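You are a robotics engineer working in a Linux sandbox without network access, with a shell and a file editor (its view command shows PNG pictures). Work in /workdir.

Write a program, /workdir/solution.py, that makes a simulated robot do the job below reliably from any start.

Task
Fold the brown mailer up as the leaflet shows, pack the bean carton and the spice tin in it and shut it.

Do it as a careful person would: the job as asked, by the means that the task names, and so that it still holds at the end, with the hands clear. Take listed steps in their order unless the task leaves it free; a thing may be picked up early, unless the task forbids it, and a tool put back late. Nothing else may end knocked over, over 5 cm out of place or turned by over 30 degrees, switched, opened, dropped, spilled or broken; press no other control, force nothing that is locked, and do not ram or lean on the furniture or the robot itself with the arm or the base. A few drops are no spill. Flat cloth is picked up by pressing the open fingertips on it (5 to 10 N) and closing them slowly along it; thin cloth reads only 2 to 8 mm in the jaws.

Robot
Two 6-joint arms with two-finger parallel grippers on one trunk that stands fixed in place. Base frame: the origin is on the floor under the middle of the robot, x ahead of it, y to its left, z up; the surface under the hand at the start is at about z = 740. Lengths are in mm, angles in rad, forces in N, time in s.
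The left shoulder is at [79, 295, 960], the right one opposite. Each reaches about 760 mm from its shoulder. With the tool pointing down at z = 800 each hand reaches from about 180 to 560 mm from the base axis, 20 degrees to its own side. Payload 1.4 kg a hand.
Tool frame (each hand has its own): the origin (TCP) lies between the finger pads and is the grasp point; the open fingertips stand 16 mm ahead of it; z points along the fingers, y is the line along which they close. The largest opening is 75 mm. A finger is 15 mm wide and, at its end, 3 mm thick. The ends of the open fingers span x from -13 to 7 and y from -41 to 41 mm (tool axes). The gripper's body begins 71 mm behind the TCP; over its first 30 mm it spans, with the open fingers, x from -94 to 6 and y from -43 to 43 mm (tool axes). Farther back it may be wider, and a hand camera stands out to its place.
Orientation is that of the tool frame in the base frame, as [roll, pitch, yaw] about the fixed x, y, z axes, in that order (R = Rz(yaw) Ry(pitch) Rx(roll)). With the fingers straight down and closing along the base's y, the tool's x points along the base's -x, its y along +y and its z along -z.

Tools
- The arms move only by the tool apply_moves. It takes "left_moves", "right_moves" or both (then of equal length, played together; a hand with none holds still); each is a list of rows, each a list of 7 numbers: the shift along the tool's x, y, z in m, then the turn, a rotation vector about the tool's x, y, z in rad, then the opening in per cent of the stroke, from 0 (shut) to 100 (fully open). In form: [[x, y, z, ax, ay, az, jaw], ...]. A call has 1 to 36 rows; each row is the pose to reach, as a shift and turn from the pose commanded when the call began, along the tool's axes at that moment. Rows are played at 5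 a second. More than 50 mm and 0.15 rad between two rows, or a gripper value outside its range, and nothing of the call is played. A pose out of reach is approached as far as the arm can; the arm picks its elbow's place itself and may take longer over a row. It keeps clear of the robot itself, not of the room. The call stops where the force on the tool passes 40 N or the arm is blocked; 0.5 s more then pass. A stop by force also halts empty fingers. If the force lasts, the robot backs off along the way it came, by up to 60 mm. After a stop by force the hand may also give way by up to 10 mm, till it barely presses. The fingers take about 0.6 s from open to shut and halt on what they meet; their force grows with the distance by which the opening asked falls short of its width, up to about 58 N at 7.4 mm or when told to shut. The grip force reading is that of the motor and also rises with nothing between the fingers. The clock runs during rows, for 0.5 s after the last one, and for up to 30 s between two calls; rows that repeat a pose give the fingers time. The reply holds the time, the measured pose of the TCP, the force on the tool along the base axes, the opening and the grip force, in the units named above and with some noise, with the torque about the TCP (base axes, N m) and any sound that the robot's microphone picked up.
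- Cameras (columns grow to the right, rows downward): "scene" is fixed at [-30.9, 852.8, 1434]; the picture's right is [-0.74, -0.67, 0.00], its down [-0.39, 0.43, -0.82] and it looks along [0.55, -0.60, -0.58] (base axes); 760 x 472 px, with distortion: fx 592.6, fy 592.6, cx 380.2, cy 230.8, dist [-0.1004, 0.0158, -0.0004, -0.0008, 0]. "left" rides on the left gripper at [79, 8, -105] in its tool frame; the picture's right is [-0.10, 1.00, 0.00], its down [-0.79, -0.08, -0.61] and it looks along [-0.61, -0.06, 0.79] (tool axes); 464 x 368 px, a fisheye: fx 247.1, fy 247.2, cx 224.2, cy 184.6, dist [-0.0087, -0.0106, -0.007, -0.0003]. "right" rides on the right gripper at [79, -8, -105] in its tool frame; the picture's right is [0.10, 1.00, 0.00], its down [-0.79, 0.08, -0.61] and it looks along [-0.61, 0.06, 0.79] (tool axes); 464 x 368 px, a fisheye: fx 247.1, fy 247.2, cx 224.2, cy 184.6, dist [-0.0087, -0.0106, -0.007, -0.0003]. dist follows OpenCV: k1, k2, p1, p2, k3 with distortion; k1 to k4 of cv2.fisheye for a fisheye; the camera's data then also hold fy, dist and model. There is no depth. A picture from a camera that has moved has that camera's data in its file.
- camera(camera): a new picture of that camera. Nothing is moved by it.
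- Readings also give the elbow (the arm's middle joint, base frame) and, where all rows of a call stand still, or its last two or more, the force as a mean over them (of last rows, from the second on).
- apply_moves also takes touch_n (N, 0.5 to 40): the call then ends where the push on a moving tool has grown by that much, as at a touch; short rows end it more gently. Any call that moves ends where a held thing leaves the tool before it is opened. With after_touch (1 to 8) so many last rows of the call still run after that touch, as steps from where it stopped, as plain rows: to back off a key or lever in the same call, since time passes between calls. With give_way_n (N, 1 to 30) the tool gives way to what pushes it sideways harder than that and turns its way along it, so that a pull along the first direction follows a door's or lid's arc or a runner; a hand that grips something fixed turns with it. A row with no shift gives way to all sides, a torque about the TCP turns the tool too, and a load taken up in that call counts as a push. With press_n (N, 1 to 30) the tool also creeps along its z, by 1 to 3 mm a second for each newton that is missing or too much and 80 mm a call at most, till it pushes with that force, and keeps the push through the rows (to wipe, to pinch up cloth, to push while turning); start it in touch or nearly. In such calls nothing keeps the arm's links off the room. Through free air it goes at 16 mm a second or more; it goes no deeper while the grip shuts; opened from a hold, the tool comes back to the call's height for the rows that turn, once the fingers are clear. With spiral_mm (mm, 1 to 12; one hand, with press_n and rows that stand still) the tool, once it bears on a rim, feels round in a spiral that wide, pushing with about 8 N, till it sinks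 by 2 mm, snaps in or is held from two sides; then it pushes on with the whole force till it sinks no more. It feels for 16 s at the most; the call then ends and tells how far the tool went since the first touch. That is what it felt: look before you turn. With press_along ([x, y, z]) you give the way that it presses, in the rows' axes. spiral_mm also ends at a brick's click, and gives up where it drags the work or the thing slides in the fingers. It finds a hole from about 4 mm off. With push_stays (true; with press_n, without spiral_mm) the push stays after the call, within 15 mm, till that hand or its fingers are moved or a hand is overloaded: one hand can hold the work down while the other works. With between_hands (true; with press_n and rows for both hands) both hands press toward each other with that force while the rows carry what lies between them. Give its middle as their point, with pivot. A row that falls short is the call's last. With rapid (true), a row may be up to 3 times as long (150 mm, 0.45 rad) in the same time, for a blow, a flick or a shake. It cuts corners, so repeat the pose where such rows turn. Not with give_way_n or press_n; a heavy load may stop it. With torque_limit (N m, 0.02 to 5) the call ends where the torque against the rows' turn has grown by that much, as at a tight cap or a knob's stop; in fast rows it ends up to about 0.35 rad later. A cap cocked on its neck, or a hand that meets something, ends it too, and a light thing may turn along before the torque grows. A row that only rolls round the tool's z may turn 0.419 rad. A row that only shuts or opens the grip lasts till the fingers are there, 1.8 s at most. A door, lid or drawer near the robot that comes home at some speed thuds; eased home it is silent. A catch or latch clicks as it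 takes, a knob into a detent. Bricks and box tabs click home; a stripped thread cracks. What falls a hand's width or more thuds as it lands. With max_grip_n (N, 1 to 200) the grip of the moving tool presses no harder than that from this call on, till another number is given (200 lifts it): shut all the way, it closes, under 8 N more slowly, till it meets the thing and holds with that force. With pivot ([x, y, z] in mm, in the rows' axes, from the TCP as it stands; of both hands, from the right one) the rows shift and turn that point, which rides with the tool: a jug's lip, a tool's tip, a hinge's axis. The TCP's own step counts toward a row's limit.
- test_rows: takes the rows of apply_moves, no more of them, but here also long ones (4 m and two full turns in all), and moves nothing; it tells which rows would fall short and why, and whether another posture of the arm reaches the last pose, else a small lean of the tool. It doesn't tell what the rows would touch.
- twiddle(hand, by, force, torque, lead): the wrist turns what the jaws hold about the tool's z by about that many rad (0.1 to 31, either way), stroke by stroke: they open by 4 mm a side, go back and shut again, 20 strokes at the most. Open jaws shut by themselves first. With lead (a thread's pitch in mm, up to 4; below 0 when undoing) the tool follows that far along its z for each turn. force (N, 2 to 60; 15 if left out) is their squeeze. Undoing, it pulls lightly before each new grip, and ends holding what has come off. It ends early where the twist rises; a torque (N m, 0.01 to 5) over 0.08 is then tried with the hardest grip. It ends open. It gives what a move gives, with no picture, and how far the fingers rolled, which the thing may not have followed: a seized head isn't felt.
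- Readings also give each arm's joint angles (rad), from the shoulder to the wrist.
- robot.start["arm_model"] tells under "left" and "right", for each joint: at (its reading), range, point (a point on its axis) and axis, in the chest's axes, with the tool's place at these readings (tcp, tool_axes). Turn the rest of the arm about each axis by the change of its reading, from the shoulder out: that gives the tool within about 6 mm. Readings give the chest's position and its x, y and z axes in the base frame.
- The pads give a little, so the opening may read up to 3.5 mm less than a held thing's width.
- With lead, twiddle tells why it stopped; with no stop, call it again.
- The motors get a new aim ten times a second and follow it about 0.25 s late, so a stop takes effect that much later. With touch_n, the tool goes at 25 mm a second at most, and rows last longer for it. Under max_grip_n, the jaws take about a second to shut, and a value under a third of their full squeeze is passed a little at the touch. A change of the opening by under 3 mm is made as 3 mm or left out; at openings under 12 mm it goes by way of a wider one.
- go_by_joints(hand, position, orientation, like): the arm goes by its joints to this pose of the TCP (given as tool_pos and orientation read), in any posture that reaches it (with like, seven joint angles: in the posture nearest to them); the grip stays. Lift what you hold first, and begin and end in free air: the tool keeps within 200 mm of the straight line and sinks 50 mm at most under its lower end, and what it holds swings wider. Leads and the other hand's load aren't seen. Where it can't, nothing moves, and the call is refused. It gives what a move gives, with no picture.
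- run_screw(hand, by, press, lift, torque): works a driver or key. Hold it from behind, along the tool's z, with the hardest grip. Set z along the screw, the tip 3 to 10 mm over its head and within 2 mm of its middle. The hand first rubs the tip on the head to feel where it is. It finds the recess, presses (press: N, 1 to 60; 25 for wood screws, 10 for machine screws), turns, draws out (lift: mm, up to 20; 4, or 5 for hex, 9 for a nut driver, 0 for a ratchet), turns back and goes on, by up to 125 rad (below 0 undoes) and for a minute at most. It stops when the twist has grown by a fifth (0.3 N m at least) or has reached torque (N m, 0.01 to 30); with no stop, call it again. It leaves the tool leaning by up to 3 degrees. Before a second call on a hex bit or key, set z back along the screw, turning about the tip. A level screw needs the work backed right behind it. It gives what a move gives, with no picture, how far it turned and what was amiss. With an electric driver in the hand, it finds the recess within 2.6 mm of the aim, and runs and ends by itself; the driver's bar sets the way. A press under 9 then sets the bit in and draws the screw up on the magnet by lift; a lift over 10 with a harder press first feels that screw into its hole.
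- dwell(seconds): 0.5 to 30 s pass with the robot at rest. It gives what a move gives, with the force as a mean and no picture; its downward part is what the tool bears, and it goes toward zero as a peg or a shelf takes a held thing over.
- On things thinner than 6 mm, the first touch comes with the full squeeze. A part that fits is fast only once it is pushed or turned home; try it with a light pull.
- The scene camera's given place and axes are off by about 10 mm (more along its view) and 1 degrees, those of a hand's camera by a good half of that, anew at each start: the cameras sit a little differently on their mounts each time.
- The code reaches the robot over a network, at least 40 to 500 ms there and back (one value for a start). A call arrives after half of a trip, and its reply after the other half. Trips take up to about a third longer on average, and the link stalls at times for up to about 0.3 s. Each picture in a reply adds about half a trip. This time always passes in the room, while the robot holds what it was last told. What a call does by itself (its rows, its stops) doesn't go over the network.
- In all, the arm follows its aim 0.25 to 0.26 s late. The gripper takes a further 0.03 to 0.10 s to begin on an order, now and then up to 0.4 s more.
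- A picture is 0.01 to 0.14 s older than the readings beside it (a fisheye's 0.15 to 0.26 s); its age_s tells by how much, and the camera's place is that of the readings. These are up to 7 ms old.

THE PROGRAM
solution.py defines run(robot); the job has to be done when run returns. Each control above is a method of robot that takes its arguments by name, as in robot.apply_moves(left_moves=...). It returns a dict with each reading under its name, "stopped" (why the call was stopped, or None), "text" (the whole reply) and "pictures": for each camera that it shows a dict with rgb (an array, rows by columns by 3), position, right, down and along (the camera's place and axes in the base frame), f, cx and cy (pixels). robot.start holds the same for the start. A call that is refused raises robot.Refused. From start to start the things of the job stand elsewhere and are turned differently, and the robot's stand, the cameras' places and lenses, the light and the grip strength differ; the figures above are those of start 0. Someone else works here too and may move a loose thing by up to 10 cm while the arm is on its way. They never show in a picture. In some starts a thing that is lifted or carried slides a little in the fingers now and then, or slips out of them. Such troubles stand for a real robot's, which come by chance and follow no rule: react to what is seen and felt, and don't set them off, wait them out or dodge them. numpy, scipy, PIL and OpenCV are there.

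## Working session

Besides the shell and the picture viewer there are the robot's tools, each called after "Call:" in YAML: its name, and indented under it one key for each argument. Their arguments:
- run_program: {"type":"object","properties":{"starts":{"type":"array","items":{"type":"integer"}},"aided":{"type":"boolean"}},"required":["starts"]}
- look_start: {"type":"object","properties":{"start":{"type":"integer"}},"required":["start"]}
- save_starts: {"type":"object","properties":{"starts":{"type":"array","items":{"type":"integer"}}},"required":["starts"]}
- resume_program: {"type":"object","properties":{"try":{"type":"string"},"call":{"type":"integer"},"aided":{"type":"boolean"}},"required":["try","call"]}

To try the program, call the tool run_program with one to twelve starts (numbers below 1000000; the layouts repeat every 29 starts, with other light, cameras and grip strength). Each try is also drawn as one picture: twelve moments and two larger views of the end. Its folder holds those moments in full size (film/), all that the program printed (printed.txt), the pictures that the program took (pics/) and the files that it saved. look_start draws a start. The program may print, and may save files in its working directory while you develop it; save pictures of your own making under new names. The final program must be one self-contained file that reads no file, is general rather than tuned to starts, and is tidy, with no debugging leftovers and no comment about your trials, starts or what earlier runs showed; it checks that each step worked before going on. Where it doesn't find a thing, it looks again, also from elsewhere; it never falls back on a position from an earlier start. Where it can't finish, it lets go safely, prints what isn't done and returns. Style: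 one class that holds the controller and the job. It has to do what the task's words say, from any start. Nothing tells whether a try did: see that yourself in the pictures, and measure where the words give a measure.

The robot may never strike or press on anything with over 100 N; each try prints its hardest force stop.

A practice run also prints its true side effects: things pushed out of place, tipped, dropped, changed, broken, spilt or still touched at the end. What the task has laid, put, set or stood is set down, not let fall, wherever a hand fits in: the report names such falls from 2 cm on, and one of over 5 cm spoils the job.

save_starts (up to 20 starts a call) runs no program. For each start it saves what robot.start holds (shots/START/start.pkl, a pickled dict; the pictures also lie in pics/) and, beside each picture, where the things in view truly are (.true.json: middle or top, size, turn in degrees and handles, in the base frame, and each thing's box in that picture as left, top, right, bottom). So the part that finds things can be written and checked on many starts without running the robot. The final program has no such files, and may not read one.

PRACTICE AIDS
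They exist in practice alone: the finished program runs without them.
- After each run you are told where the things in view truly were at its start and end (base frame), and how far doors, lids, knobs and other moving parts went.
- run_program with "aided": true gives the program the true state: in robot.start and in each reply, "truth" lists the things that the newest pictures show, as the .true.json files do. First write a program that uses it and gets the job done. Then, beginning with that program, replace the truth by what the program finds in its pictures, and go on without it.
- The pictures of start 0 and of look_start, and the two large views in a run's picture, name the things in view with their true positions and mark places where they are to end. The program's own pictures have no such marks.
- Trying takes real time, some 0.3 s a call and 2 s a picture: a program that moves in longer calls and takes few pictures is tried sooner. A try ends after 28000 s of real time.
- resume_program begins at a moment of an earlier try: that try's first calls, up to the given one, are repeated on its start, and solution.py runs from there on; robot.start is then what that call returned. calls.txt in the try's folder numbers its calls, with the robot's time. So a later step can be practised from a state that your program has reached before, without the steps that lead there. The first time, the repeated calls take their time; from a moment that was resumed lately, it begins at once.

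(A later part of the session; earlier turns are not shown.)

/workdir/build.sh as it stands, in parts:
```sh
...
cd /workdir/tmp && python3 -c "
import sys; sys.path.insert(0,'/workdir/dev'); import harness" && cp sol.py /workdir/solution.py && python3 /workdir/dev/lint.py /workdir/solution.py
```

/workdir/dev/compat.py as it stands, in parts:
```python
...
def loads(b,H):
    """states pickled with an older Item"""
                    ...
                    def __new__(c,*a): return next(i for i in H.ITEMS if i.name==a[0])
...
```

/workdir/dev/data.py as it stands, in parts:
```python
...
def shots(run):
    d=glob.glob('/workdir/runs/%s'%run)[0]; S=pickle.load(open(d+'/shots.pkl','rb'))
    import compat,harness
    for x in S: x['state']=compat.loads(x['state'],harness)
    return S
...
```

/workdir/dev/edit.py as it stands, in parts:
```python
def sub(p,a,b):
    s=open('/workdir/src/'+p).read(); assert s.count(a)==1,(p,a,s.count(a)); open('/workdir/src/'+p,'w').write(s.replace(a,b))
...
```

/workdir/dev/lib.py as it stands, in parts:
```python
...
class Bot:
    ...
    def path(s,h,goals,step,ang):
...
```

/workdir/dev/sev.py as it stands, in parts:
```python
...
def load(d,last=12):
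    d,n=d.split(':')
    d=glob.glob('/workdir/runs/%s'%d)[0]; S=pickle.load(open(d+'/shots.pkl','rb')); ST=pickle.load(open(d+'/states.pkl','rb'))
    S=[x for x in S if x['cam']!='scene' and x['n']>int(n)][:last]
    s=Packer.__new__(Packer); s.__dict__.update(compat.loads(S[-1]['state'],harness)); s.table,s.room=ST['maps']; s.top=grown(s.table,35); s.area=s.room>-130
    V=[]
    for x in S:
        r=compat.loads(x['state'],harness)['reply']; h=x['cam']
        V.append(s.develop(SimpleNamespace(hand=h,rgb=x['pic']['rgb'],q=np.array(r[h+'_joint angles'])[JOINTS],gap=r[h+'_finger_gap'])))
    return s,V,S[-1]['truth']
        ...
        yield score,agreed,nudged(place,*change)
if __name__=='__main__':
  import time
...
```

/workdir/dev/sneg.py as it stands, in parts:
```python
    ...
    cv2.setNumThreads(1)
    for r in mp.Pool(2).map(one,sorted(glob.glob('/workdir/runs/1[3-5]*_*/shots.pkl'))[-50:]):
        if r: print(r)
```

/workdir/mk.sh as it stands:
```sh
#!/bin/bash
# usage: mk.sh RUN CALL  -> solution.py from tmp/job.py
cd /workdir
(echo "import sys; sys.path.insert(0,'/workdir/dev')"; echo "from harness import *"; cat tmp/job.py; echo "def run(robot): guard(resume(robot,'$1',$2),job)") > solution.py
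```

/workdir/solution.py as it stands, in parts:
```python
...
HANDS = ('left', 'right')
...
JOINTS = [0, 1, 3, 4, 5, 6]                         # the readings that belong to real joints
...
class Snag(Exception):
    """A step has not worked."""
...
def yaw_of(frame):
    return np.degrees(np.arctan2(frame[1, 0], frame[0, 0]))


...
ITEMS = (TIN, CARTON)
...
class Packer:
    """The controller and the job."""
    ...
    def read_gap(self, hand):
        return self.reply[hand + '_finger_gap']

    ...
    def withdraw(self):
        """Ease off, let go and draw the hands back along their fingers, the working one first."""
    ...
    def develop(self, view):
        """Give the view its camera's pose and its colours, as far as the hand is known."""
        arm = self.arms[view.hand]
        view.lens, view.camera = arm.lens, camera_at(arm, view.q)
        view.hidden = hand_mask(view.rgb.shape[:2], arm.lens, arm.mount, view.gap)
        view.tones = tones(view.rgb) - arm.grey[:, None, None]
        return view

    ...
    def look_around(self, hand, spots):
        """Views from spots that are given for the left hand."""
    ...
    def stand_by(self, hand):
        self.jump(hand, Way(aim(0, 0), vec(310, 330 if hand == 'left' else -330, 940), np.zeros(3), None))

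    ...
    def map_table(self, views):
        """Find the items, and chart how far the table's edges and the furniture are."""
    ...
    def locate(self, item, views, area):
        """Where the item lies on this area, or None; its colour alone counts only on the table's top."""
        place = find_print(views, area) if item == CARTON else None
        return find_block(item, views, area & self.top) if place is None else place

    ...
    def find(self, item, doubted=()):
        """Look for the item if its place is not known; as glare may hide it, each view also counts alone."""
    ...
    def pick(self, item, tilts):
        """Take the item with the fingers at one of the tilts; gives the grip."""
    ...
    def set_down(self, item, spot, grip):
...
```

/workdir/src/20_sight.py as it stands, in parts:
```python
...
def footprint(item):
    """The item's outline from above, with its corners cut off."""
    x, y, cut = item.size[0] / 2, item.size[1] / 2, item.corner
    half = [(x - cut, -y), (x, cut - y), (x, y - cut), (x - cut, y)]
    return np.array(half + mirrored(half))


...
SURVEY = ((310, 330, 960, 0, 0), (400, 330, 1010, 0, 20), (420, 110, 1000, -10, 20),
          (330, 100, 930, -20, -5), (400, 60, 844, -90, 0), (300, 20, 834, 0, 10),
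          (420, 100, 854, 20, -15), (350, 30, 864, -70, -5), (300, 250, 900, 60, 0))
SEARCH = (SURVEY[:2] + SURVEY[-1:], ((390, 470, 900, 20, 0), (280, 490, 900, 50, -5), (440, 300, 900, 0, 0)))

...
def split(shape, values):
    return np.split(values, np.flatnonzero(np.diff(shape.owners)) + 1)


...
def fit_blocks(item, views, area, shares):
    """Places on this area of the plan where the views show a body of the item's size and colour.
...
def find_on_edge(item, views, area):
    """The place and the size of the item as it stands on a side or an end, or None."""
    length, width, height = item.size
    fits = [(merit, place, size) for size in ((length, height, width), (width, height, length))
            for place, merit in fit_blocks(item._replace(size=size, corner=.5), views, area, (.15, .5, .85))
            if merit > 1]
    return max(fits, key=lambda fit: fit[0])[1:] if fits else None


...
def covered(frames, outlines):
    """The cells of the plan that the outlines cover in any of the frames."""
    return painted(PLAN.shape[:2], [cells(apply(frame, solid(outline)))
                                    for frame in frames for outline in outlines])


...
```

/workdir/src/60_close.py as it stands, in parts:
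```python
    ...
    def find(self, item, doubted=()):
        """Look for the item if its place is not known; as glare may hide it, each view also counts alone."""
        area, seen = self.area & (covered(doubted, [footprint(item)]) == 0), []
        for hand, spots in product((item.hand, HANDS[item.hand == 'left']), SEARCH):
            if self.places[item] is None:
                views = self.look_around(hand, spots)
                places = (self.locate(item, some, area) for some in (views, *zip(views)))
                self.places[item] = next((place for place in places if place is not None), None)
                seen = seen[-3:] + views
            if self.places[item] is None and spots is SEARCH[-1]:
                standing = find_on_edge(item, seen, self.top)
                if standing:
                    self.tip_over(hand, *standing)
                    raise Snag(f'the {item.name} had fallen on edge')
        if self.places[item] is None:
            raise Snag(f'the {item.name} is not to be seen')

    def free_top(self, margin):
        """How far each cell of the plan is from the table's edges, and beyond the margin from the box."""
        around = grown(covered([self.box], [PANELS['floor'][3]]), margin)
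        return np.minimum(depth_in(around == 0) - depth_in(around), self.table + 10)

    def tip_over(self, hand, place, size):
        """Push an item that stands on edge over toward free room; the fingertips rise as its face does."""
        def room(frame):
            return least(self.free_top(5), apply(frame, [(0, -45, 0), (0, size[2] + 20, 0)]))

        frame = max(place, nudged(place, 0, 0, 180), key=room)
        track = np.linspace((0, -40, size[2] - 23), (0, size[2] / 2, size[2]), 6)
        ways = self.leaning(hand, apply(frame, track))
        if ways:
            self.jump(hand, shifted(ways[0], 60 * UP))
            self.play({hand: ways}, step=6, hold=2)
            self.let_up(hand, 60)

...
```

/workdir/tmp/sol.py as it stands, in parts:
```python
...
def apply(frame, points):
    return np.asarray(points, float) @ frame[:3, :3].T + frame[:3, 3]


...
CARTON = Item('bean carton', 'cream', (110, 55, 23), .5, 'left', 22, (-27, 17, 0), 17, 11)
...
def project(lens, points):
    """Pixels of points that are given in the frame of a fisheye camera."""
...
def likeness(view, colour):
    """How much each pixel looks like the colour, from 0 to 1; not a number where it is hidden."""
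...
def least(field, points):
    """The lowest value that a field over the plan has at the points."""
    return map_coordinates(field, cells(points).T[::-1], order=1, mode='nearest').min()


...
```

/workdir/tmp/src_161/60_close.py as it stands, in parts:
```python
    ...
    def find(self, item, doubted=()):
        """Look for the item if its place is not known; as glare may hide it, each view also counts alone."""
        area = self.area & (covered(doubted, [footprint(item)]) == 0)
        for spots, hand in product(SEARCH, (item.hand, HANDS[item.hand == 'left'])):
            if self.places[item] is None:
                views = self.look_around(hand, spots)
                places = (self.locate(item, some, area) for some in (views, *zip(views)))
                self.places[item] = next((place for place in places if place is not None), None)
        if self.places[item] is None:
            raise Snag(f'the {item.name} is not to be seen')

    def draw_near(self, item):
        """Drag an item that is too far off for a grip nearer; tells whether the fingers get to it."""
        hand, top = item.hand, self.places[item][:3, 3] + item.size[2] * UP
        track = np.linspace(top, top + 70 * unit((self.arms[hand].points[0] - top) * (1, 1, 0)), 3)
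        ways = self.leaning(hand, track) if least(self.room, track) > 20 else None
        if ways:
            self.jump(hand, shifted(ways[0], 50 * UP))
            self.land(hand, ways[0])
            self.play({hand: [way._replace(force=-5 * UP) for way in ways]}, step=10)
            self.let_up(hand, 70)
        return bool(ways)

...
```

View /workdir/runs/161_start174/film.png

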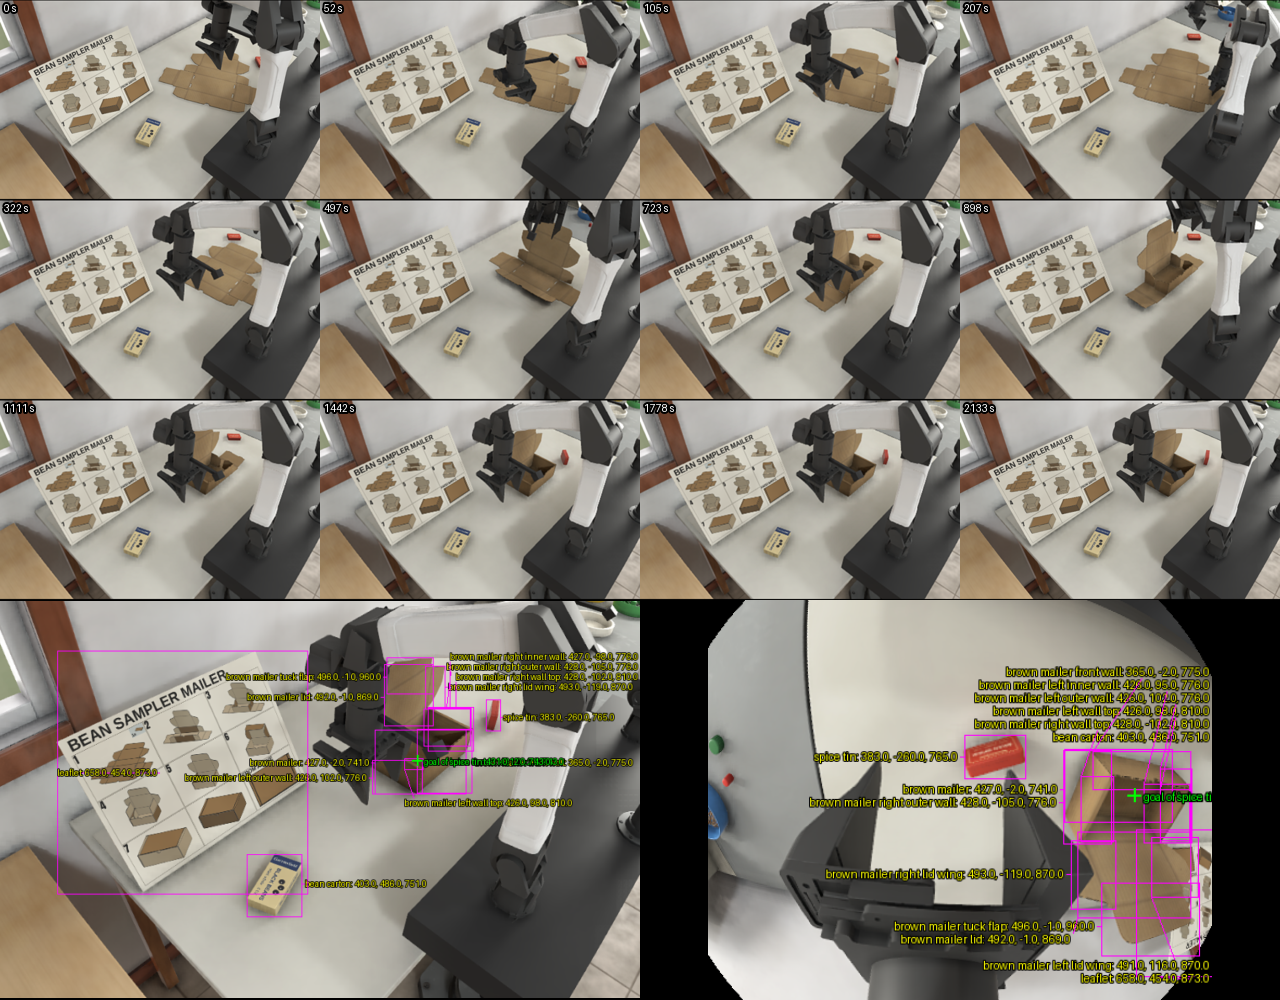

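```bash
cd /workdir; cat > tmp/e.py <<'EOF'
import sys; sys.path.insert(0,'/workdir/dev')
from edit import sub
sub('src/20_sight.py','''    """The place and the size of the item as it stands on a side or an end, or None."""
    length, width, height = item.size
    fits = [(merit, place, size) for size in ((length, height, width), (width, height, length))
            for place, merit in fit_blocks(item._replace(size=size, corner=.5), views, area, (.15, .5, .85))
            if merit > 1]
    return max(fits, key=lambda fit: fit[0])[1:] if fits else None
''','''    """The item's place and height if the views show it on a side or an end rather than flat, or None."""
    length, width, height = item.size
    stances = [item._replace(size=size, corner=.5)
               for size in ((length, height, width), (width, height, length))]
    fits = [(merit, place, stance.size[2]) for stance in (item, *stances)
            for place, merit in fit_blocks(stance, views, area, (.15, .5, .85)) if merit > .9]
    _, place, top = max(fits, key=lambda fit: fit[0], default=(0, None, height))
    return (place, top) if top > height else None
''')
sub('src/60_close.py','''        area, seen = self.area & (covered(doubted, [footprint(item)]) == 0), []
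        for hand, spots in product((item.hand, HANDS[item.hand == 'left']), SEARCH):
            if self.places[item] is None:
                views = self.look_around(hand, spots)
                places = (self.locate(item, some, area) for some in (views, *zip(views)))
                self.places[item] = next((place for place in places if place is not None), None)
                seen = seen[-3:] + views
            if self.places[item] is None and spots is SEARCH[-1]:
                standing = find_on_edge(item, seen, self.top)
                if standing:
                    self.tip_over(hand, *standing)
                    raise Snag(f'the {item.name} had fallen on edge')
        if self.places[item] is None:
            raise Snag(f'the {item.name} is not to be seen')
''','''        area = self.area & (covered(doubted, [footprint(item)]) == 0)
        for hand in (item.hand, HANDS[item.hand == 'left']):
            if self.places[item] is None:
                views = self.search(hand, item)
                places = (self.locate(item, some, area) for some in (views[:3], views[3:], *zip(views)))
                self.places[item] = next((place for place in places if place is not None), None)
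        if self.places[item] is None:
            raise Snag(f'the {item.name} is not to be seen')

    def search(self, hand, item):
        """Views of the hand's side of the table; if the item has fallen on edge, it is laid flat first."""
        views = self.look_around(hand, SEARCH)
        for _ in range(2):
            standing = find_on_edge(item, views, self.table > 10)
            if standing is None:
                break
            self.tip_over(hand, *standing)
            views = self.look_around(hand, SEARCH)
        return views
''')
sub('src/60_close.py','def tip_over(self, hand, place, size):','def tip_over(self, hand, place, height):')
sub('src/60_close.py','(0, size[2] + 20, 0)]))','(0, height + 20, 0)]))')
sub('src/60_close.py','np.linspace((0, -40, size[2] - 23), (0, size[2] / 2, size[2]), 6)','np.linspace((0, -40, height - 23), (0, height / 2, height), 6)')
sub('src/20_sight.py','SEARCH = (SURVEY[:2] + SURVEY[-1:], ((390, 470, 900, 20, 0), (280, 490, 900, 50, -5), (440, 300, 900, 0, 0)))','SEARCH = (*SURVEY[:2], SURVEY[-1], (390, 470, 900, 20, 0), (280, 490, 900, 50, -5), (440, 300, 900, 0, 0))')
EOF
python3 tmp/e.py; cat build.sh; cat tmp/fresh.py; grep -n "SEARCH" src/* dev/*.py | head -20; cat runs/163_start3/solution.py | head -40
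```

```text
#!/bin/bash
cd /workdir/tmp && python3 -c "
import sys; sys.path.insert(0,'/workdir/dev'); import harness" && cp sol.py /workdir/solution.py && python3 /workdir/dev/lint.py /workdir/solution.py
import sys; sys.path.insert(0,'/workdir/dev')
from harness import *
def job(s):
    s.survey(); s.do()
def run(robot): guard(Dev(robot), job)
src/20_sight.py:72:SEARCH = (SURVEY[:2] + SURVEY[-1:], ((390, 470, 900, 20, 0), (280, 490, 900, 50, -5), (440, 300, 900, 0, 0)))
src/60_close.py:23:        for hand, spots in product((item.hand, HANDS[item.hand == 'left']), SEARCH):
src/60_close.py:29:            if self.places[item] is None and spots is SEARCH[-1]:
dev/stand.py:41:        V=[v for sp in SEARCH for v in s.look_around(item.hand,sp)]
import sys; sys.path.insert(0,'/workdir/dev')
from stand import *
def job(s):
    s.survey(); s.clear_way()
    for item,sg in ((TIN,-1),(CARTON,1)):
        try: stand2(s,item,[(450,sg*350),(420,sg*350),(480,sg*380),(380,sg*400)],True)
        except Snag as e: print('snag',e); s.withdraw()
    s.snap(); print('ready',s.n)
    for spots,hand in product(SEARCH,HANDS): s.look_around(hand,spots)
    for item in ITEMS:
        for k in range(3):
            try: s.find(item); s.pic('scene'); print('found',s.places[item][:2,3],yaw_of(s.places[item]),s.truth[item.name]); break
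            except Snag as e: s.withdraw(); s.pic('scene'); print(e,s.truth[item.name])
def run(robot): guard(Dev(robot), job)Traceback (most recent call last):
  File "/workdir/tmp/e.py", line 3, in <module>
    sub('src/20_sight.py','''    """The place and the size of the item as it stands on a side or an end, or None."""
    ~~~^^^^^^^^^^^^^^^^^^^^^^^^^^^^^^^^^^^^^^^^^^^^^^^^^^^^^^^^^^^^^^^^^^^^^^^^^^^^^^^^^^^^^^^^^^^^^^^^^^^^^^^^^^^^^
        length, width, height = item.size
        ^^^^^^^^^^^^^^^^^^^^^^^^^^^^^^^^^
    ...<11 lines>...
        return (place, top) if top > height else None
        ^^^^^^^^^^^^^^^^^^^^^^^^^^^^^^^^^^^^^^^^^^^^^
    ''')
    ^^^^
  File "/workdir/dev/edit.py", line 2, in sub
    s=open('/workdir/src/'+p).read(); assert s.count(a)==1,(p,a,s.count(a)); open('/workdir/src/'+p,'w').write(s.replace(a,b))
      ~~~~^^^^^^^^^^^^^^^^^^^
FileNotFoundError: [Errno 2] No such file or directory: '/workdir/src/src/20_sight.py'
```

```bash
cd /workdir; sed -i "s#sub('src/#sub('#" tmp/e.py; python3 tmp/e.py && ./build.sh; cp solution.py tmp/solution_v2.py
cat > tmp/job.py <<'EOF'
def job(s):
    for item in ITEMS:
        for k in range(3):
            try:
                s.find(item); s.pic('scene'); print('found',s.places[item][:2,3],'%.0f'%yaw_of(s.places[item]),s.truth[item.name]['centre'],s.truth[item.name]['yaw'],s.n)
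                grip=s.pick(item,(12, 22, 0, 35, -12, -24)); print('picked',s.read_gap(item.hand)); s.set_down(item,s.places[item],grip); s.stand_by(item.hand); break
            except Snag as e: s.withdraw(); s.pic('scene'); print(e,s.truth[item.name]); s.places[item]=None
EOF
./mk.sh 163_start3 227; ls runs/163_start3
```

```text
unused top []
unused def __init__
undefined set()
attrs set, never read set()
long [] lines 2127
calls.txt
film
film.png
pics
printed.txt
shots.pkl
sol.py
solution.py
states.pkl
trace.txt
```

Call:
resume_program:
  try: "163_start3"
  call: 227
  aided: true

```text
start 3: the program ran to its end; ended at 726 s after 192 calls; force stops 0; side effects: none; picture: runs/164_start3/film.png
truly, at the start (base frame, mm): brown mailer middle [452.0, -4.0, 741.0], turned -64.0 degrees; bean carton middle [418.0, 373.0, 751.0], turned 166.0 degrees; brown mailer inside top [455.0, -2.0, 743.0], turned -64.0 degrees; spice tin middle [515.0, -398.0, 749.0], turned -27.0 degrees; brown mailer front wall middle [366.0, -46.0, 741.0], turned to 0.0 degrees (shut 90.0, open 0.0); brown mailer right front ear middle [423.0, -160.0, 741.0], turned to -0.0 degrees (shut 90.0, open 0.0); brown mailer left front ear middle [311.0, 70.0, 741.0], turned to -0.0 degrees (shut 90.0, open 0.0); brown mailer left wall top middle [376.0, 153.0, 741.0], turned to 0.0 degrees (shut 90.0, open 0.0); brown mailer left inner wall middle [360.0, 186.0, 741.0], turned to 0.0 degrees (shut 90.0, open 0.0); brown mailer left outer wall middle [392.0, 120.0, 741.0], turned to 0.0 degrees (shut 90.0, open 0.0); brown mailer left back ear middle [481.0, 152.0, 741.0], turned to 0.0 degrees (shut 90.0, open 0.0); brown mailer right outer wall middle [512.0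, -128.0, 741.0], turned to 0.0 degrees (shut 90.0, open 0.0); brown mailer right wall top middle [528.0, -161.0, 741.0], turned to 0.0 degrees (shut 90.0, open 0.0); brown mailer right inner wall middle [544.0, -195.0, 741.0], turned to 0.0 degrees (shut 90.0, open 0.0); brown mailer back wall middle [538.0, 38.0, 741.0], turned to -0.0 degrees (shut 90.0, open 0.0); brown mailer left lid wing middle [572.0, 184.0, 741.0], turned to 0.0 degrees (shut 90.0, open 0.0)
truly, at the end (base frame, mm): brown mailer middle [452.0, -4.0, 741.0], turned -64.0 degrees; bean carton middle [361.0, 357.0, 767.0], turned 167.0 degrees; brown mailer inside top [455.0, -2.0, 743.0], turned -64.0 degrees; spice tin middle [429.0, -389.0, 749.0], turned 107.0 degrees; brown mailer left inner wall middle [360.0, 186.0, 741.0], turned to 0.0 degrees (shut 90.0, open 0.0); brown mailer left wall top middle [376.0, 153.0, 741.0], turned to 0.0 degrees (shut 90.0, open 0.0); brown mailer right front ear middle [423.0, -160.0, 741.0], turned to -0.0 degrees (shut 90.0, open 0.0); brown mailer left outer wall middle [392.0, 120.0, 741.0], turned to 0.0 degrees (shut 90.0, open 0.0); brown mailer left back ear middle [481.0, 152.0, 741.0], turned to 0.0 degrees (shut 90.0, open 0.0); brown mailer left front ear middle [311.0, 70.0, 741.0], turned to -0.0 degrees (shut 90.0, open 0.0); brown mailer right inner wall middle [544.0, -195.0, 741.0], turned to 0.0 degrees (shut 90.0, open 0.0); brown mailer right wall top middle [528.0, -161.0, 741.0], turned to 0.0 degrees (shut 90.0, open 0.0); brown mailer right outer wall middle [512.0, -128.0, 741.0], turned to 0.0 degrees (shut 90.0, open 0.0); brown mailer front wall middle [366.0, -46.0, 741.0], turned to 0.0 degrees (shut 90.0, open 0.0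); brown mailer left lid wing middle [572.0, 184.0, 741.0], turned to 0.0 degrees (shut 90.0, open 0.0)
truly, parts that move: brown mailer front wall turns from 90 (shut) to 0 (open) degrees: 0 at the start, 0 to 0 on the way, 0 at the end; brown mailer right front ear turns from 90 (shut) to 0 (open) degrees: -0 at the start, -0 to -0 on the way, -0 at the end; brown mailer left front ear turns from 90 (shut) to 0 (open) degrees: -0 at the start, -0 to -0 on the way, -0 at the end; brown mailer left wall top turns from 90 (shut) to 0 (open) degrees: 0 at the start, 0 to 0 on the way, 0 at the end; brown mailer left inner wall turns from 90 (shut) to 0 (open) degrees: 0 at the start, 0 to 0 on the way, 0 at the end; brown mailer left outer wall turns from 90 (shut) to 0 (open) degrees: 0 at the start, 0 to 0 on the way, 0 at the end; brown mailer left back ear turns from 90 (shut) to 0 (open) degrees: 0 at the start, 0 to 0 on the way, 0 at the end; brown mailer right outer wall turns from 90 (shut) to 0 (open) degrees: 0 at the start, 0 to 0 on the way, 0 at the end
found [ 433. -387.] 107 [434.0, -389.0, 749.0] 108.0 269
picked 49.7
the bean carton is not to be seen {'name': 'bean carton', 'centre': [361.0, 357.0, 767.0], 'size': [110.0, 55.0, 23.0], 'yaw': 167.0, 'tilt': 90, 'foot_top_z': [740.0, 795.0]}
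the bean carton is not to be seen {'name': 'bean carton', 'centre': [361.0, 357.0, 767.0], 'size': [110.0, 55.0, 23.0], 'yaw': 167.0, 'tilt': 90, 'foot_top_z': [740.0, 795.0]}
the bean carton is not to be seen {'name': 'bean carton', 'centre': [361.0, 357.0, 767.0], 'size': [110.0, 55.0, 23.0], 'yaw': 167.0, 'tilt': 90, 'foot_top_z': [740.0, 795.0]}
[419] end | 452 -4 741 -64
```

```bash
cd /workdir/tmp; cat > v1.py <<'EOF'
import sys; sys.path.insert(0,'/workdir/dev')
from sev import *
s,V,T=load('163_start3:227')
V=[v for v in V if v.hand=='left']
c=apply(s.toff,T['bean carton']['centre'])
rows=[[],[]]
for v in V:
    p=project(v.lens,apply(inv(v.camera),c)).astype(int)
    def crop(im):
        im=cv2.copyMakeBorder(im,100,100,100,100,cv2.BORDER_CONSTANT); return cv2.resize(im[p[1]+20:p[1]+180,p[0]+20:p[0]+180],(220,220))
    L=likeness(v,'cream'); im=np.uint8(np.dstack([np.nan_to_num(L,nan=0)*255]*3).clip(0,255)); im[np.isnan(L)]=(255,0,0)
    rows[0].append(crop(v.rgb[...,::-1].copy())); rows[1].append(crop(im))
cv2.imwrite('v1.png',np.vstack([np.hstack(r) for r in rows]))
print(least(s.table,[c]))
for st in stances(CARTON): print([('%.2f'%m,p[:2,3]) for p,m in fit_blocks(st,V,s.table>10,(.15,.5,.85))])
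EOF
python3 v1.py
```

```text
26.469
[]
[('0.81', array([357., 357.]))]
[]
```

View /workdir/tmp/v1.png

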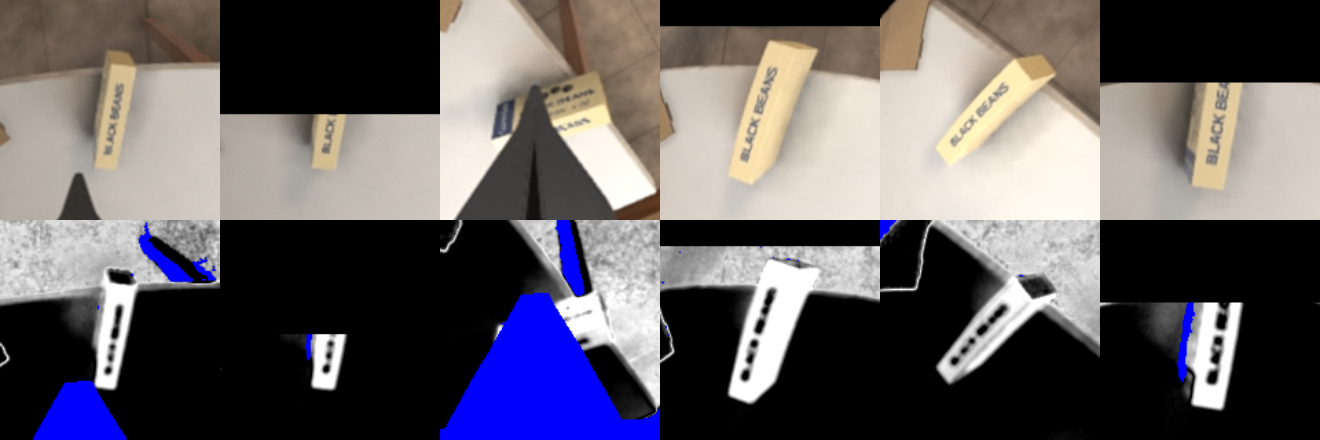

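```bash
cd /workdir; cat > tmp/e.py <<'EOF'
import sys; sys.path.insert(0,'/workdir/dev')
from edit import sub
sub('20_sight.py','(.15, .5, .85)) if merit > .9]','(.15, .5, .85)) if merit > .75]')
sub('60_close.py','find_on_edge(item, views, self.table > 10)','find_on_edge(item, views, self.free_top(5) > 20)')
EOF
python3 tmp/e.py && ./build.sh; cp solution.py tmp/solution_v2.py
cat > dev/sneg2.py <<'EOF'
from sev import *
def one(d):
    try: S=pickle.load(open(d,'rb')); ST=pickle.load(open(d.replace('shots','states'),'rb'))
    except Exception: return
    if len(S)<20 or S[0]['n']>10: return
    def mkview(s,x):
        r=compat.loads(x['state'],harness)['reply']; h=x['cam']
        return s.develop(SimpleNamespace(hand=h,rgb=x['pic']['rgb'],q=np.array(r[h+'_joint angles'])[JOINTS],gap=r[h+'_finger_gap']))
    n=min(k for k in ST if k!='maps' and k>S[17]['n'] and 'toff' in compat.loads(ST[k],harness))
    s=Packer.__new__(Packer); s.__dict__.update(compat.loads(ST[n],harness))
    V=[mkview(s,x) for x in S[:18]]; s.map_table(V); o=d.split('/')[-2]
    for it in ITEMS:
        for k in (0,9):
            r=find_on_edge(it,[V[k],V[k+1],V[k+8],V[k+2]],s.free_top(5)>20)
            o+=' -' if r is None else ' %s:%s/%d'%(it.name[-3:]+'LR'[k>0],r[0][:2,3],r[1])
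    return o
if __name__=='__main__':
    import multiprocessing as mp
    cv2.setNumThreads(1)
    for r in mp.Pool(2).map(one,sorted(glob.glob('/workdir/runs/1[3-5]*_*/shots.pkl'))[-50:]):
        if r: print(r)
EOF
cd tmp; time OMP_NUM_THREADS=1 python3 ../dev/sneg2.py; cd ..; ./mk.sh 163_start3 227
```

```text
unused top []
unused def __init__
undefined set()
attrs set, never read set()
long [] lines 2127
137_start61 - - - -
137_start64 - - - -
137_start67 - - - -
137_start68 - - - -
137_start69 - - - -
137_start73 - - - -
137_start74 - - - -
137_start76 - - - -
137_start77 - - - -
137_start78 - - - -
139_start100 - - - -
139_start104 - - - -
139_start110 - - - -
150_start121 - - - -
150_start123 - - - -
150_start124 - - - -
150_start126 - - - -
150_start127 - - - -
150_start130 - - - -
153_start127 - - - -
153_start133 - - - -
153_start134 - - - -
153_start142 - - - -
153_start143 - - - -
157_start144 - - - -
157_start145 - - - -
157_start146 - - - -
157_start147 - - - -
157_start148 - - - -
157_start149 - - - -
157_start150 - - - -
157_start151 - - - -
157_start152 - - - -
157_start153 - - - -
157_start154 - - - -
157_start155 - - - -
159_start158 - - - -
real	2m34.536s
user	4m45.337s
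sys	0m8.790s
```

Call:
resume_program:
  try: "163_start3"
  call: 227
  aided: true

```text
start 3: the program ran to its end; ended at 650 s after 167 calls; force stops 0; side effects: none; picture: runs/165_start3/film.png
truly, at the start (base frame, mm): brown mailer middle [452.0, -4.0, 741.0], turned -64.0 degrees; bean carton middle [418.0, 373.0, 751.0], turned 166.0 degrees; brown mailer inside top [455.0, -2.0, 743.0], turned -64.0 degrees; spice tin middle [515.0, -398.0, 749.0], turned -27.0 degrees; brown mailer front wall middle [366.0, -46.0, 741.0], turned to 0.0 degrees (shut 90.0, open 0.0); brown mailer right front ear middle [423.0, -160.0, 741.0], turned to -0.0 degrees (shut 90.0, open 0.0); brown mailer left front ear middle [311.0, 70.0, 741.0], turned to -0.0 degrees (shut 90.0, open 0.0); brown mailer left wall top middle [376.0, 153.0, 741.0], turned to 0.0 degrees (shut 90.0, open 0.0); brown mailer left inner wall middle [360.0, 186.0, 741.0], turned to 0.0 degrees (shut 90.0, open 0.0); brown mailer left outer wall middle [392.0, 120.0, 741.0], turned to 0.0 degrees (shut 90.0, open 0.0); brown mailer left back ear middle [481.0, 152.0, 741.0], turned to 0.0 degrees (shut 90.0, open 0.0); brown mailer right outer wall middle [512.0, -128.0, 741.0], turned to 0.0 degrees (shut 90.0, open 0.0); brown mailer right wall top middle [528.0, -161.0, 741.0], turned to 0.0 degrees (shut 90.0, open 0.0); brown mailer right inner wall middle [544.0, -195.0, 741.0], turned to 0.0 degrees (shut 90.0, open 0.0); brown mailer back wall middle [538.0, 38.0, 741.0], turned to -0.0 degrees (shut 90.0, open 0.0); brown mailer left lid wing middle [572.0, 184.0, 741.0], turned to 0.0 degrees (shut 90.0, open 0.0)
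truly, at the end (base frame, mm): brown mailer middle [452.0, -4.0, 741.0], turned -64.0 degrees; bean carton middle [371.0, 396.0, 751.0], turned 167.0 degrees; brown mailer inside top [455.0, -2.0, 743.0], turned -64.0 degrees; spice tin middle [431.0, -389.0, 749.0], turned 106.0 degrees; brown mailer left inner wall middle [360.0, 186.0, 741.0], turned to 0.0 degrees (shut 90.0, open 0.0); brown mailer left wall top middle [376.0, 153.0, 741.0], turned to 0.0 degrees (shut 90.0, open 0.0); brown mailer left outer wall middle [392.0, 120.0, 741.0], turned to 0.0 degrees (shut 90.0, open 0.0); brown mailer left back ear middle [481.0, 152.0, 741.0], turned to 0.0 degrees (shut 90.0, open 0.0); brown mailer left front ear middle [311.0, 70.0, 741.0], turned to -0.0 degrees (shut 90.0, open 0.0); brown mailer right front ear middle [423.0, -160.0, 741.0], turned to -0.0 degrees (shut 90.0, open 0.0); brown mailer left lid wing middle [572.0, 184.0, 741.0], turned to 0.0 degrees (shut 90.0, open 0.0); brown mailer right inner wall middle [544.0, -195.0, 741.0], turned to 0.0 degrees (shut 90.0, open 0.0); brown mailer right wall top middle [528.0, -161.0, 741.0], turned to 0.0 degrees (shut 90.0, open 0.0); brown mailer right outer wall middle [512.0, -128.0, 741.0], turned to 0.0 degrees (shut 90.0, open 0.0); brown mailer front wall middle [366.0, -46.0, 741.0], turned to 0.0 degrees (shut 90.0, open 0.0); brown mailer back wall middle [538.0, 38.0, 741.0], turned to -0.0 degrees (shut 90.0, open 0.0)
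truly, parts that move: brown mailer front wall turns from 90 (shut) to 0 (open) degrees: 0 at the start, 0 to 0 on the way, 0 at the end; brown mailer right front ear turns from 90 (shut) to 0 (open) degrees: -0 at the start, -0 to -0 on the way, -0 at the end; brown mailer left front ear turns from 90 (shut) to 0 (open) degrees: -0 at the start, -0 to -0 on the way, -0 at the end; brown mailer left wall top turns from 90 (shut) to 0 (open) degrees: 0 at the start, 0 to 0 on the way, 0 at the end; brown mailer left inner wall turns from 90 (shut) to 0 (open) degrees: 0 at the start, 0 to 0 on the way, 0 at the end; brown mailer left outer wall turns from 90 (shut) to 0 (open) degrees: 0 at the start, 0 to 0 on the way, 0 at the end; brown mailer left back ear turns from 90 (shut) to 0 (open) degrees: 0 at the start, 0 to 0 on the way, 0 at the end; brown mailer right outer wall turns from 90 (shut) to 0 (open) degrees: 0 at the start, 0 to 0 on the way, 0 at the end
found [ 433. -387.] 108 [434.0, -389.0, 749.0] 108.0 269
picked 49.7
the bean carton is not to be seen {'name': 'bean carton', 'centre': [361.0, 357.0, 767.0], 'size': [110.0, 55.0, 23.0], 'yaw': 167.0, 'tilt': 90, 'foot_top_z': [740.0, 795.0]}
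found [366. 396.] 165 [370.0, 396.0, 751.0] 167.0 375
picked 54.2
[394] end | 452 -4 741 -64
```

```bash
cd /workdir; sed -i 's/^def job(s):/def job(s):\n    s.places=dict.fromkeys(ITEMS)/' tmp/job.py; ./mk.sh 162_start24 169
```

```text
(no output)
```

Call:
resume_program:
  try: "162_start24"
  call: 169
  aided: true

```text
start 24: the program ran to its end; ended at 595 s after 126 calls; force stops 0; side effects: none; picture: runs/166_start24/film.png
truly, at the start (base frame, mm): brown mailer middle [532.0, 112.0, 741.0], turned 139.0 degrees; bean carton middle [433.0, 423.0, 751.0], turned -39.0 degrees; brown mailer inside top [529.0, 109.0, 743.0], turned 139.0 degrees; spice tin middle [399.0, -410.0, 749.0], turned -153.0 degrees; brown mailer right inner wall middle [371.0, 249.0, 741.0], turned to 0.0 degrees (shut 90.0, open 0.0); brown mailer right wall top middle [399.0, 225.0, 741.0], turned to 0.0 degrees (shut 90.0, open 0.0); brown mailer right outer wall middle [427.0, 201.0, 741.0], turned to 0.0 degrees (shut 90.0, open 0.0); brown mailer right back ear middle [374.0, 123.0, 741.0], turned to 0.0 degrees (shut 90.0, open 0.0); brown mailer right lid wing middle [319.0, 44.0, 741.0], turned to 0.0 degrees (shut 90.0, open 0.0); brown mailer right front ear middle [496.0, 266.0, 741.0], turned to -0.0 degrees (shut 90.0, open 0.0); brown mailer back wall middle [470.0, 39.0, 741.0], turned to -0.0 degrees (shut 90.0, open 0.0); brown mailer lid middle [409.0, -32.0, 741.0], turned to -0.0 degrees (shut 90.0, open 0.0); brown mailer front wall middle [594.0, 184.0, 741.0], turned to 0.0 degrees (shut 90.0, open 0.0); brown mailer tuck flap middle [350.0, -101.0, 741.0], turned to -0.0 degrees (shut 90.0, open 0.0); brown mailer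 left back ear middle [568.0, -43.0, 741.0], turned to 0.0 degrees (shut 90.0, open 0.0); brown mailer left outer wall middle [636.0, 22.0, 741.0], turned to 0.0 degrees (shut 90.0, open 0.0)
truly, at the end (base frame, mm): brown mailer middle [532.0, 112.0, 741.0], turned 139.0 degrees; bean carton middle [505.0, 462.0, 751.0], turned 136.0 degrees; brown mailer inside top [529.0, 109.0, 743.0], turned 139.0 degrees; spice tin middle [588.0, -429.0, 749.0], turned 53.0 degrees; brown mailer right inner wall middle [371.0, 249.0, 741.0], turned to 0.0 degrees (shut 90.0, open 0.0); brown mailer right wall top middle [399.0, 225.0, 741.0], turned to 0.0 degrees (shut 90.0, open 0.0); brown mailer right outer wall middle [427.0, 201.0, 741.0], turned to 0.0 degrees (shut 90.0, open 0.0); brown mailer right front ear middle [496.0, 266.0, 741.0], turned to -0.0 degrees (shut 90.0, open 0.0); brown mailer right back ear middle [374.0, 123.0, 741.0], turned to 0.0 degrees (shut 90.0, open 0.0); brown mailer tuck flap middle [350.0, -101.0, 741.0], turned to -0.0 degrees (shut 90.0, open 0.0); brown mailer right lid wing middle [319.0, 44.0, 741.0], turned to 0.0 degrees (shut 90.0, open 0.0); brown mailer left lid wing middle [498.0, -109.0, 741.0], turned to 0.0 degrees (shut 90.0, open 0.0); brown mailer front wall middle [594.0, 184.0, 741.0], turned to 0.0 degrees (shut 90.0, open 0.0); brown mailer lid middle [409.0, -32.0, 741.0], turned to -0.0 degrees (shut 90.0, open 0.0); brown mailer back wall middle [470.0, 39.0, 741.0], turned to -0.0 degrees (shut 90.0, open 0.0); brown mailer left back ear middle [568.0, -43.0, 741.0], turned to 0.0 degrees (shut 90.0, open 0.0)
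truly, parts that move: brown mailer right inner wall turns from 90 (shut) to 0 (open) degrees: 0 at the start, 0 to 0 on the way, 0 at the end; brown mailer right wall top turns from 90 (shut) to 0 (open) degrees: 0 at the start, 0 to 0 on the way, 0 at the end; brown mailer right outer wall turns from 90 (shut) to 0 (open) degrees: 0 at the start, 0 to 0 on the way, 0 at the end; brown mailer right back ear turns from 90 (shut) to 0 (open) degrees: 0 at the start, 0 to 0 on the way, 0 at the end; brown mailer right lid wing turns from 90 (shut) to 0 (open) degrees: 0 at the start, 0 to 0 on the way, 0 at the end; brown mailer right front ear turns from 90 (shut) to 0 (open) degrees: -0 at the start, -0 to -0 on the way, -0 at the end; brown mailer back wall turns from 90 (shut) to 0 (open) degrees: -0 at the start, -0 to -0 on the way, -0 at the end; brown mailer lid turns from 90 (shut) to 0 (open) degrees: -0 at the start, -0 to -0 on the way, -0 at the end
found [ 585. -428.] 52 [589.0, -431.0, 749.0] 52.0 211
picked 49.7
found [500. 466.] 135 [505.0, 463.0, 751.0] 135.0 273
picked 54.2
[295] end | 532 112 741 139
```

```bash
cd /workdir; ./build.sh; cp solution.py tmp/solution_167.py; rm -rf tmp/src_167; cp -r src tmp/src_167
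```

```text
unused top []
unused def __init__
undefined set()
attrs set, never read set()
long [] lines 2127
```

Call:
run_program:
  starts: [174,179,180,181,182,183,184,185,186,187,188,189]

```text
start 174: the program ran to its end; ended at 1891 s after 936 calls; force stops 0; side effects: none; picture: runs/167_start174/film.png
truly, at the start (base frame, mm): brown mailer middle [392.0, 30.0, 741.0], turned -156.0 degrees; bean carton middle [407.0, 427.0, 751.0], turned 111.0 degrees; brown mailer inside top [394.0, 26.0, 743.0], turned -156.0 degrees; spice tin middle [314.0, -304.0, 749.0], turned -46.0 degrees; brown mailer front wall middle [354.0, 117.0, 741.0], turned to 0.0 degrees (shut 90.0, open 0.0); brown mailer right wall top middle [232.0, -41.0, 741.0], turned to 0.0 degrees (shut 90.0, open 0.0); brown mailer right outer wall middle [267.0, -26.0, 741.0], turned to 0.0 degrees (shut 90.0, open 0.0); brown mailer right inner wall middle [199.0, -56.0, 741.0], turned to 0.0 degrees (shut 90.0, open 0.0); brown mailer right back ear middle [314.0, -108.0, 741.0], turned to 0.0 degrees (shut 90.0, open 0.0); brown mailer right front ear middle [238.0, 64.0, 741.0], turned to -0.0 degrees (shut 90.0, open 0.0); brown mailer left front ear middle [471.0, 167.0, 741.0], turned to -0.0 degrees (shut 90.0, open 0.0); brown mailer right lid wing middle [362.0, -192.0, 741.0], turned to 0.0 degrees (shut 90.0, open 0.0); brown mailer back wall middle [431.0, -58.0, 741.0], turned to -0.0 degrees (shut 90.0, open 0.0); brown mailer left outer wall middle [518.0, 85.0, 741.0], turned to 0.0 degrees (shut 90.0, open 0.0); brown mailer lid middle [469.0, -144.0, 741.0], turned to -0.0 degrees (shut 90.0, open 0.0); brown mailer left wall top middle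 [552.0, 100.0, 741.0], turned to 0.0 degrees (shut 90.0, open 0.0)
truly, at the end (base frame, mm): brown mailer left wall top middle [438.0, 94.0, 810.0], turned to 88.1 degrees (shut 90.0, open 0.0); brown mailer right wall top middle [458.0, -106.0, 809.0], turned to 90.9 degrees (shut 90.0, open 0.0); brown mailer left outer wall middle [438.0, 97.0, 776.0], turned to 89.6 degrees (shut 90.0, open 0.0); brown mailer right outer wall middle [458.0, -109.0, 776.0], turned to 89.6 degrees (shut 90.0, open 0.0); brown mailer right lid wing middle [458.0, -98.0, 782.0], turned to 89.1 degrees (shut 90.0, open 0.0); brown mailer right inner wall middle [458.0, -102.0, 776.0], turned to 88.5 degrees (shut 90.0, open 0.0); brown mailer left inner wall middle [439.0, 90.0, 776.0], turned to 91.3 degrees (shut 90.0, open 0.0); brown mailer left lid wing middle [440.0, 86.0, 782.0], turned to 89.9 degrees (shut 90.0, open 0.0); brown mailer front wall middle [387.0, -12.0, 775.0], turned to 89.2 degrees (shut 90.0, open 0.0); brown mailer lid middle [448.0, -6.0, 807.0], turned to 91.1 degrees (shut 90.0, open 0.0); leaflet middle [658.0, 454.0, 873.0], turned -90.0 degrees
truly, parts that move: brown mailer front wall turns from 90 (shut) to 0 (open) degrees: 0 at the start, 0 to 153 on the way, 89.2 at the end; brown mailer right wall top turns from 90 (shut) to 0 (open) degrees: 0 at the start, -0.2 to 99.8 on the way, 90.9 at the end; brown mailer right outer wall turns from 90 (shut) to 0 (open) degrees: 0 at the start, 0 to 90.4 on the way, 89.6 at the end; brown mailer right inner wall turns from 90 (shut) to 0 (open) degrees: 0 at the start, -1.1 to 99.2 on the way, 88.5 at the end; brown mailer right back ear turns from 90 (shut) to 0 (open) degrees: 0 at the start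, -29.2 to 166.8 on the way, 89.6 at the end; brown mailer right front ear turns from 90 (shut) to 0 (open) degrees: -0 at the start, -49.1 to 146.8 on the way, 89.5 at the end; brown mailer left front ear turns from 90 (shut) to 0 (open) degrees: -0 at the start, -49.1 to 149.1 on the way, 89.5 at the end; brown mailer right lid wing turns from 90 (shut) to 0 (open) degrees: 0 at the start, 0 to 159.9 on the way, 89.1 at the end
Trouble: the bean carton has slipped from the fingers

start 179: the program ran to its end; ended at 676 s after 412 calls; force stops 0; side effects: none; picture: runs/167_start179/film.png
truly, at the start (base frame, mm): brown mailer middle [339.0, -140.0, 741.0], turned -113.0 degrees; bean carton middle [251.0, 302.0, 751.0], turned 144.0 degrees; brown mailer inside top [342.0, -142.0, 743.0], turned -113.0 degrees; spice tin middle [360.0, -519.0, 749.0], turned -138.0 degrees; brown mailer right inner wall middle [255.0, -334.0, 741.0], turned to 0.0 degrees (shut 90.0, open 0.0); brown mailer right wall top middle [270.0, -301.0, 741.0], turned to 0.0 degrees (shut 90.0, open 0.0); brown mailer right outer wall middle [284.0, -266.0, 741.0], turned to 0.0 degrees (shut 90.0, open 0.0); brown mailer right back ear middle [375.0, -294.0, 741.0], turned to 0.0 degrees (shut 90.0, open 0.0); brown mailer right front ear middle [202.0, -220.0, 741.0], turned to -0.0 degrees (shut 90.0, open 0.0); brown mailer right lid wing middle [467.0, -323.0, 741.0], turned to 0.0 degrees (shut 90.0, open 0.0); brown mailer back wall middle [427.0, -178.0, 741.0], turned to -0.0 degrees (shut 90.0, open 0.0); brown mailer front wall middle [251.0, -102.0, 741.0], turned to 0.0 degrees (shut 90.0, open 0.0); brown mailer lid middle [513.0, -215.0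, 741.0], turned to -0.0 degrees (shut 90.0, open 0.0); brown mailer tuck flap middle [596.0, -251.0, 741.0], turned to -0.0 degrees (shut 90.0, open 0.0); leaflet middle [658.0, 260.0, 873.0], turned -89.0 degrees; brown mailer left back ear middle [476.0, -60.0, 741.0], turned to 0.0 degrees (shut 90.0, open 0.0)
truly, at the end (base frame, mm): brown mailer middle [412.0, -116.0, 742.0], turned -176.0 degrees; bean carton middle [251.0, 302.0, 751.0], turned 144.0 degrees; brown mailer inside top [413.0, -120.0, 743.0], turned -176.0 degrees; spice tin middle [534.0, -493.0, 749.0], turned -167.0 degrees; brown mailer right lid wing middle [308.0, -312.0, 754.0], turned to 0.0 degrees (shut 90.0, open 0.0); brown mailer tuck flap middle [431.0, -392.0, 773.0], turned to 0.8 degrees (shut 90.0, open 0.0); brown mailer lid middle [425.0, -304.0, 754.0], turned to 12.0 degrees (shut 90.0, open 0.0); brown mailer right back ear middle [291.0, -219.0, 742.0], turned to 0.0 degrees (shut 90.0, open 0.0); brown mailer back wall middle [419.0, -212.0, 742.0], turned to -0.0 degrees (shut 90.0, open 0.0); brown mailer right outer wall middle [275.0, -125.0, 742.0], turned to 0.0 degrees (shut 90.0, open 0.0); brown mailer left lid wing middle [542.0, -296.0, 754.0], turned to -0.0 degrees (shut 90.0, open 0.0); brown mailer right wall top middle [238.0, -128.0, 742.0], turned to -0.0 degrees (shut 90.0, open 0.0); brown mailer right inner wall middle [201.0, -130.0, 742.0], turned to -0.0 degrees (shut 90.0, open 0.0); brown mailer left back ear middle [546.0, -202.0, 742.0], turned to 0.0 degrees (shut 90.0, open 0.0); leaflet middle [658.0, 260.0, 873.0], turned -89.0 degrees; brown mailer right front ear middle [279.0, -31.0, 742.0], turned to 0.2 degrees (shut 90.0, open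 0.0)
truly, parts that move: brown mailer right inner wall turns from 90 (shut) to 0 (open) degrees: 0 at the start, 0 to 0 on the way, -0 at the end; brown mailer right wall top turns from 90 (shut) to 0 (open) degrees: 0 at the start, 0 to 0 on the way, -0 at the end; brown mailer right outer wall turns from 90 (shut) to 0 (open) degrees: 0 at the start, 0 to 0 on the way, 0 at the end; brown mailer right back ear turns from 90 (shut) to 0 (open) degrees: 0 at the start, 0 to 0 on the way, 0 at the end; brown mailer right front ear turns from 90 (shut) to 0 (open) degrees: -0 at the start, -0 to 0.2 on the way, 0.2 at the end; brown mailer right lid wing turns from 90 (shut) to 0 (open) degrees: 0 at the start, 0 to 0.1 on the way, 0 at the end; brown mailer back wall turns from 90 (shut) to 0 (open) degrees: -0 at the start, -0 to 9.1 on the way, -0 at the end; brown mailer front wall turns from 90 (shut) to 0 (open) degrees: 0 at the start, 0 to 0 on the way, 0 at the end
Trouble: a pose is out of reach
Trouble: a pose is out of reach
Trouble: a pose is out of reach
Trouble: a pose is out of reach
Trouble: a pose is out of reach
Not done: start the long walls, raise the back wall, raise the front wall, turn the mailer, fold the right ears in, fold the left ears in, lift the left wall, roll the left wall in, lift the right wall, roll the right wall in, set the box straight, pack the spice tin, pack the bean carton, fold the flaps of the lid, shut the lid.

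start 180: the program ran to its end; ended at 1703 s after 915 calls; force stops 0; side effects: none; picture: runs/167_start180/film.png
truly, at the start (base frame, mm): brown mailer middle [379.0, -6.0, 741.0], turned -115.0 degrees; bean carton middle [376.0, 330.0, 751.0], turned 113.0 degrees; brown mailer inside top [383.0, -8.0, 743.0], turned -115.0 degrees; spice tin middle [373.0, -347.0, 749.0], turned -134.0 degrees; brown mailer right outer wall middle [321.0, -130.0, 741.0], turned to 0.0 degrees (shut 90.0, open 0.0); brown mailer left front ear middle [348.0, 150.0, 741.0], turned to -0.0 degrees (shut 90.0, open 0.0); brown mailer right wall top middle [305.0, -164.0, 741.0], turned to 0.0 degrees (shut 90.0, open 0.0); brown mailer right inner wall middle [289.0, -198.0, 741.0], turned to 0.0 degrees (shut 90.0, open 0.0); brown mailer right front ear middle [240.0, -81.0, 741.0], turned to -0.0 degrees (shut 90.0, open 0.0); brown mailer right back ear middle [410.0, -161.0, 741.0], turned to 0.0 degrees (shut 90.0, open 0.0); brown mailer left outer wall middle [437.0, 119.0, 741.0], turned to 0.0 degrees (shut 90.0, open 0.0); brown mailer left wall top middle [453.0, 152.0, 741.0], turned to 0.0 degrees (shut 90.0, open 0.0); brown mailer left inner wall middle [469.0, 186.0, 741.0], turned to 0.0 degrees (shut 90.0, open 0.0); brown mailer front wall middle [293.0, 35.0, 741.0], turned to 0.0 degrees (shut 90.0, open 0.0); brown mailer back wall middle [466.0, -47.0, 741.0], turned to -0.0 degrees (shut 90.0, open 0.0); brown mailer right lid wing middle [501.0, -193.0, 741.0], turned to 0.0 degrees (shut 90.0, open 0.0)
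truly, at the end (base frame, mm): brown mailer right wall top middle [450.0, -109.0, 810.0], turned to 89.7 degrees (shut 90.0, open 0.0); brown mailer left wall top middle [428.0, 90.0, 810.0], turned to 87.4 degrees (shut 90.0, open 0.0); brown mailer right outer wall middle [450.0, -113.0, 776.0], turned to 89.6 degrees (shut 90.0, open 0.0); brown mailer right lid wing middle [450.0, -101.0, 782.0], turned to 89.1 degrees (shut 90.0, open 0.0); brown mailer right inner wall middle [449.0, -106.0, 776.0], turned to 89.7 degrees (shut 90.0, open 0.0); brown mailer left outer wall middle [428.0, 93.0, 776.0], turned to 89.6 degrees (shut 90.0, open 0.0); brown mailer left inner wall middle [429.0, 86.0, 776.0], turned to 91.9 degrees (shut 90.0, open 0.0); brown mailer left lid wing middle [430.0, 82.0, 782.0], turned to 89.1 degrees (shut 90.0, open 0.0); brown mailer front wall middle [377.0, -16.0, 775.0], turned to 89.3 degrees (shut 90.0, open 0.0); brown mailer tuck flap middle [380.0, -16.0, 774.0], turned to 88.5 degrees (shut 90.0, open 0.0); brown mailer lid middle [439.0, -10.0, 807.0], turned to 91.1 degrees (shut 90.0, open 0.0)
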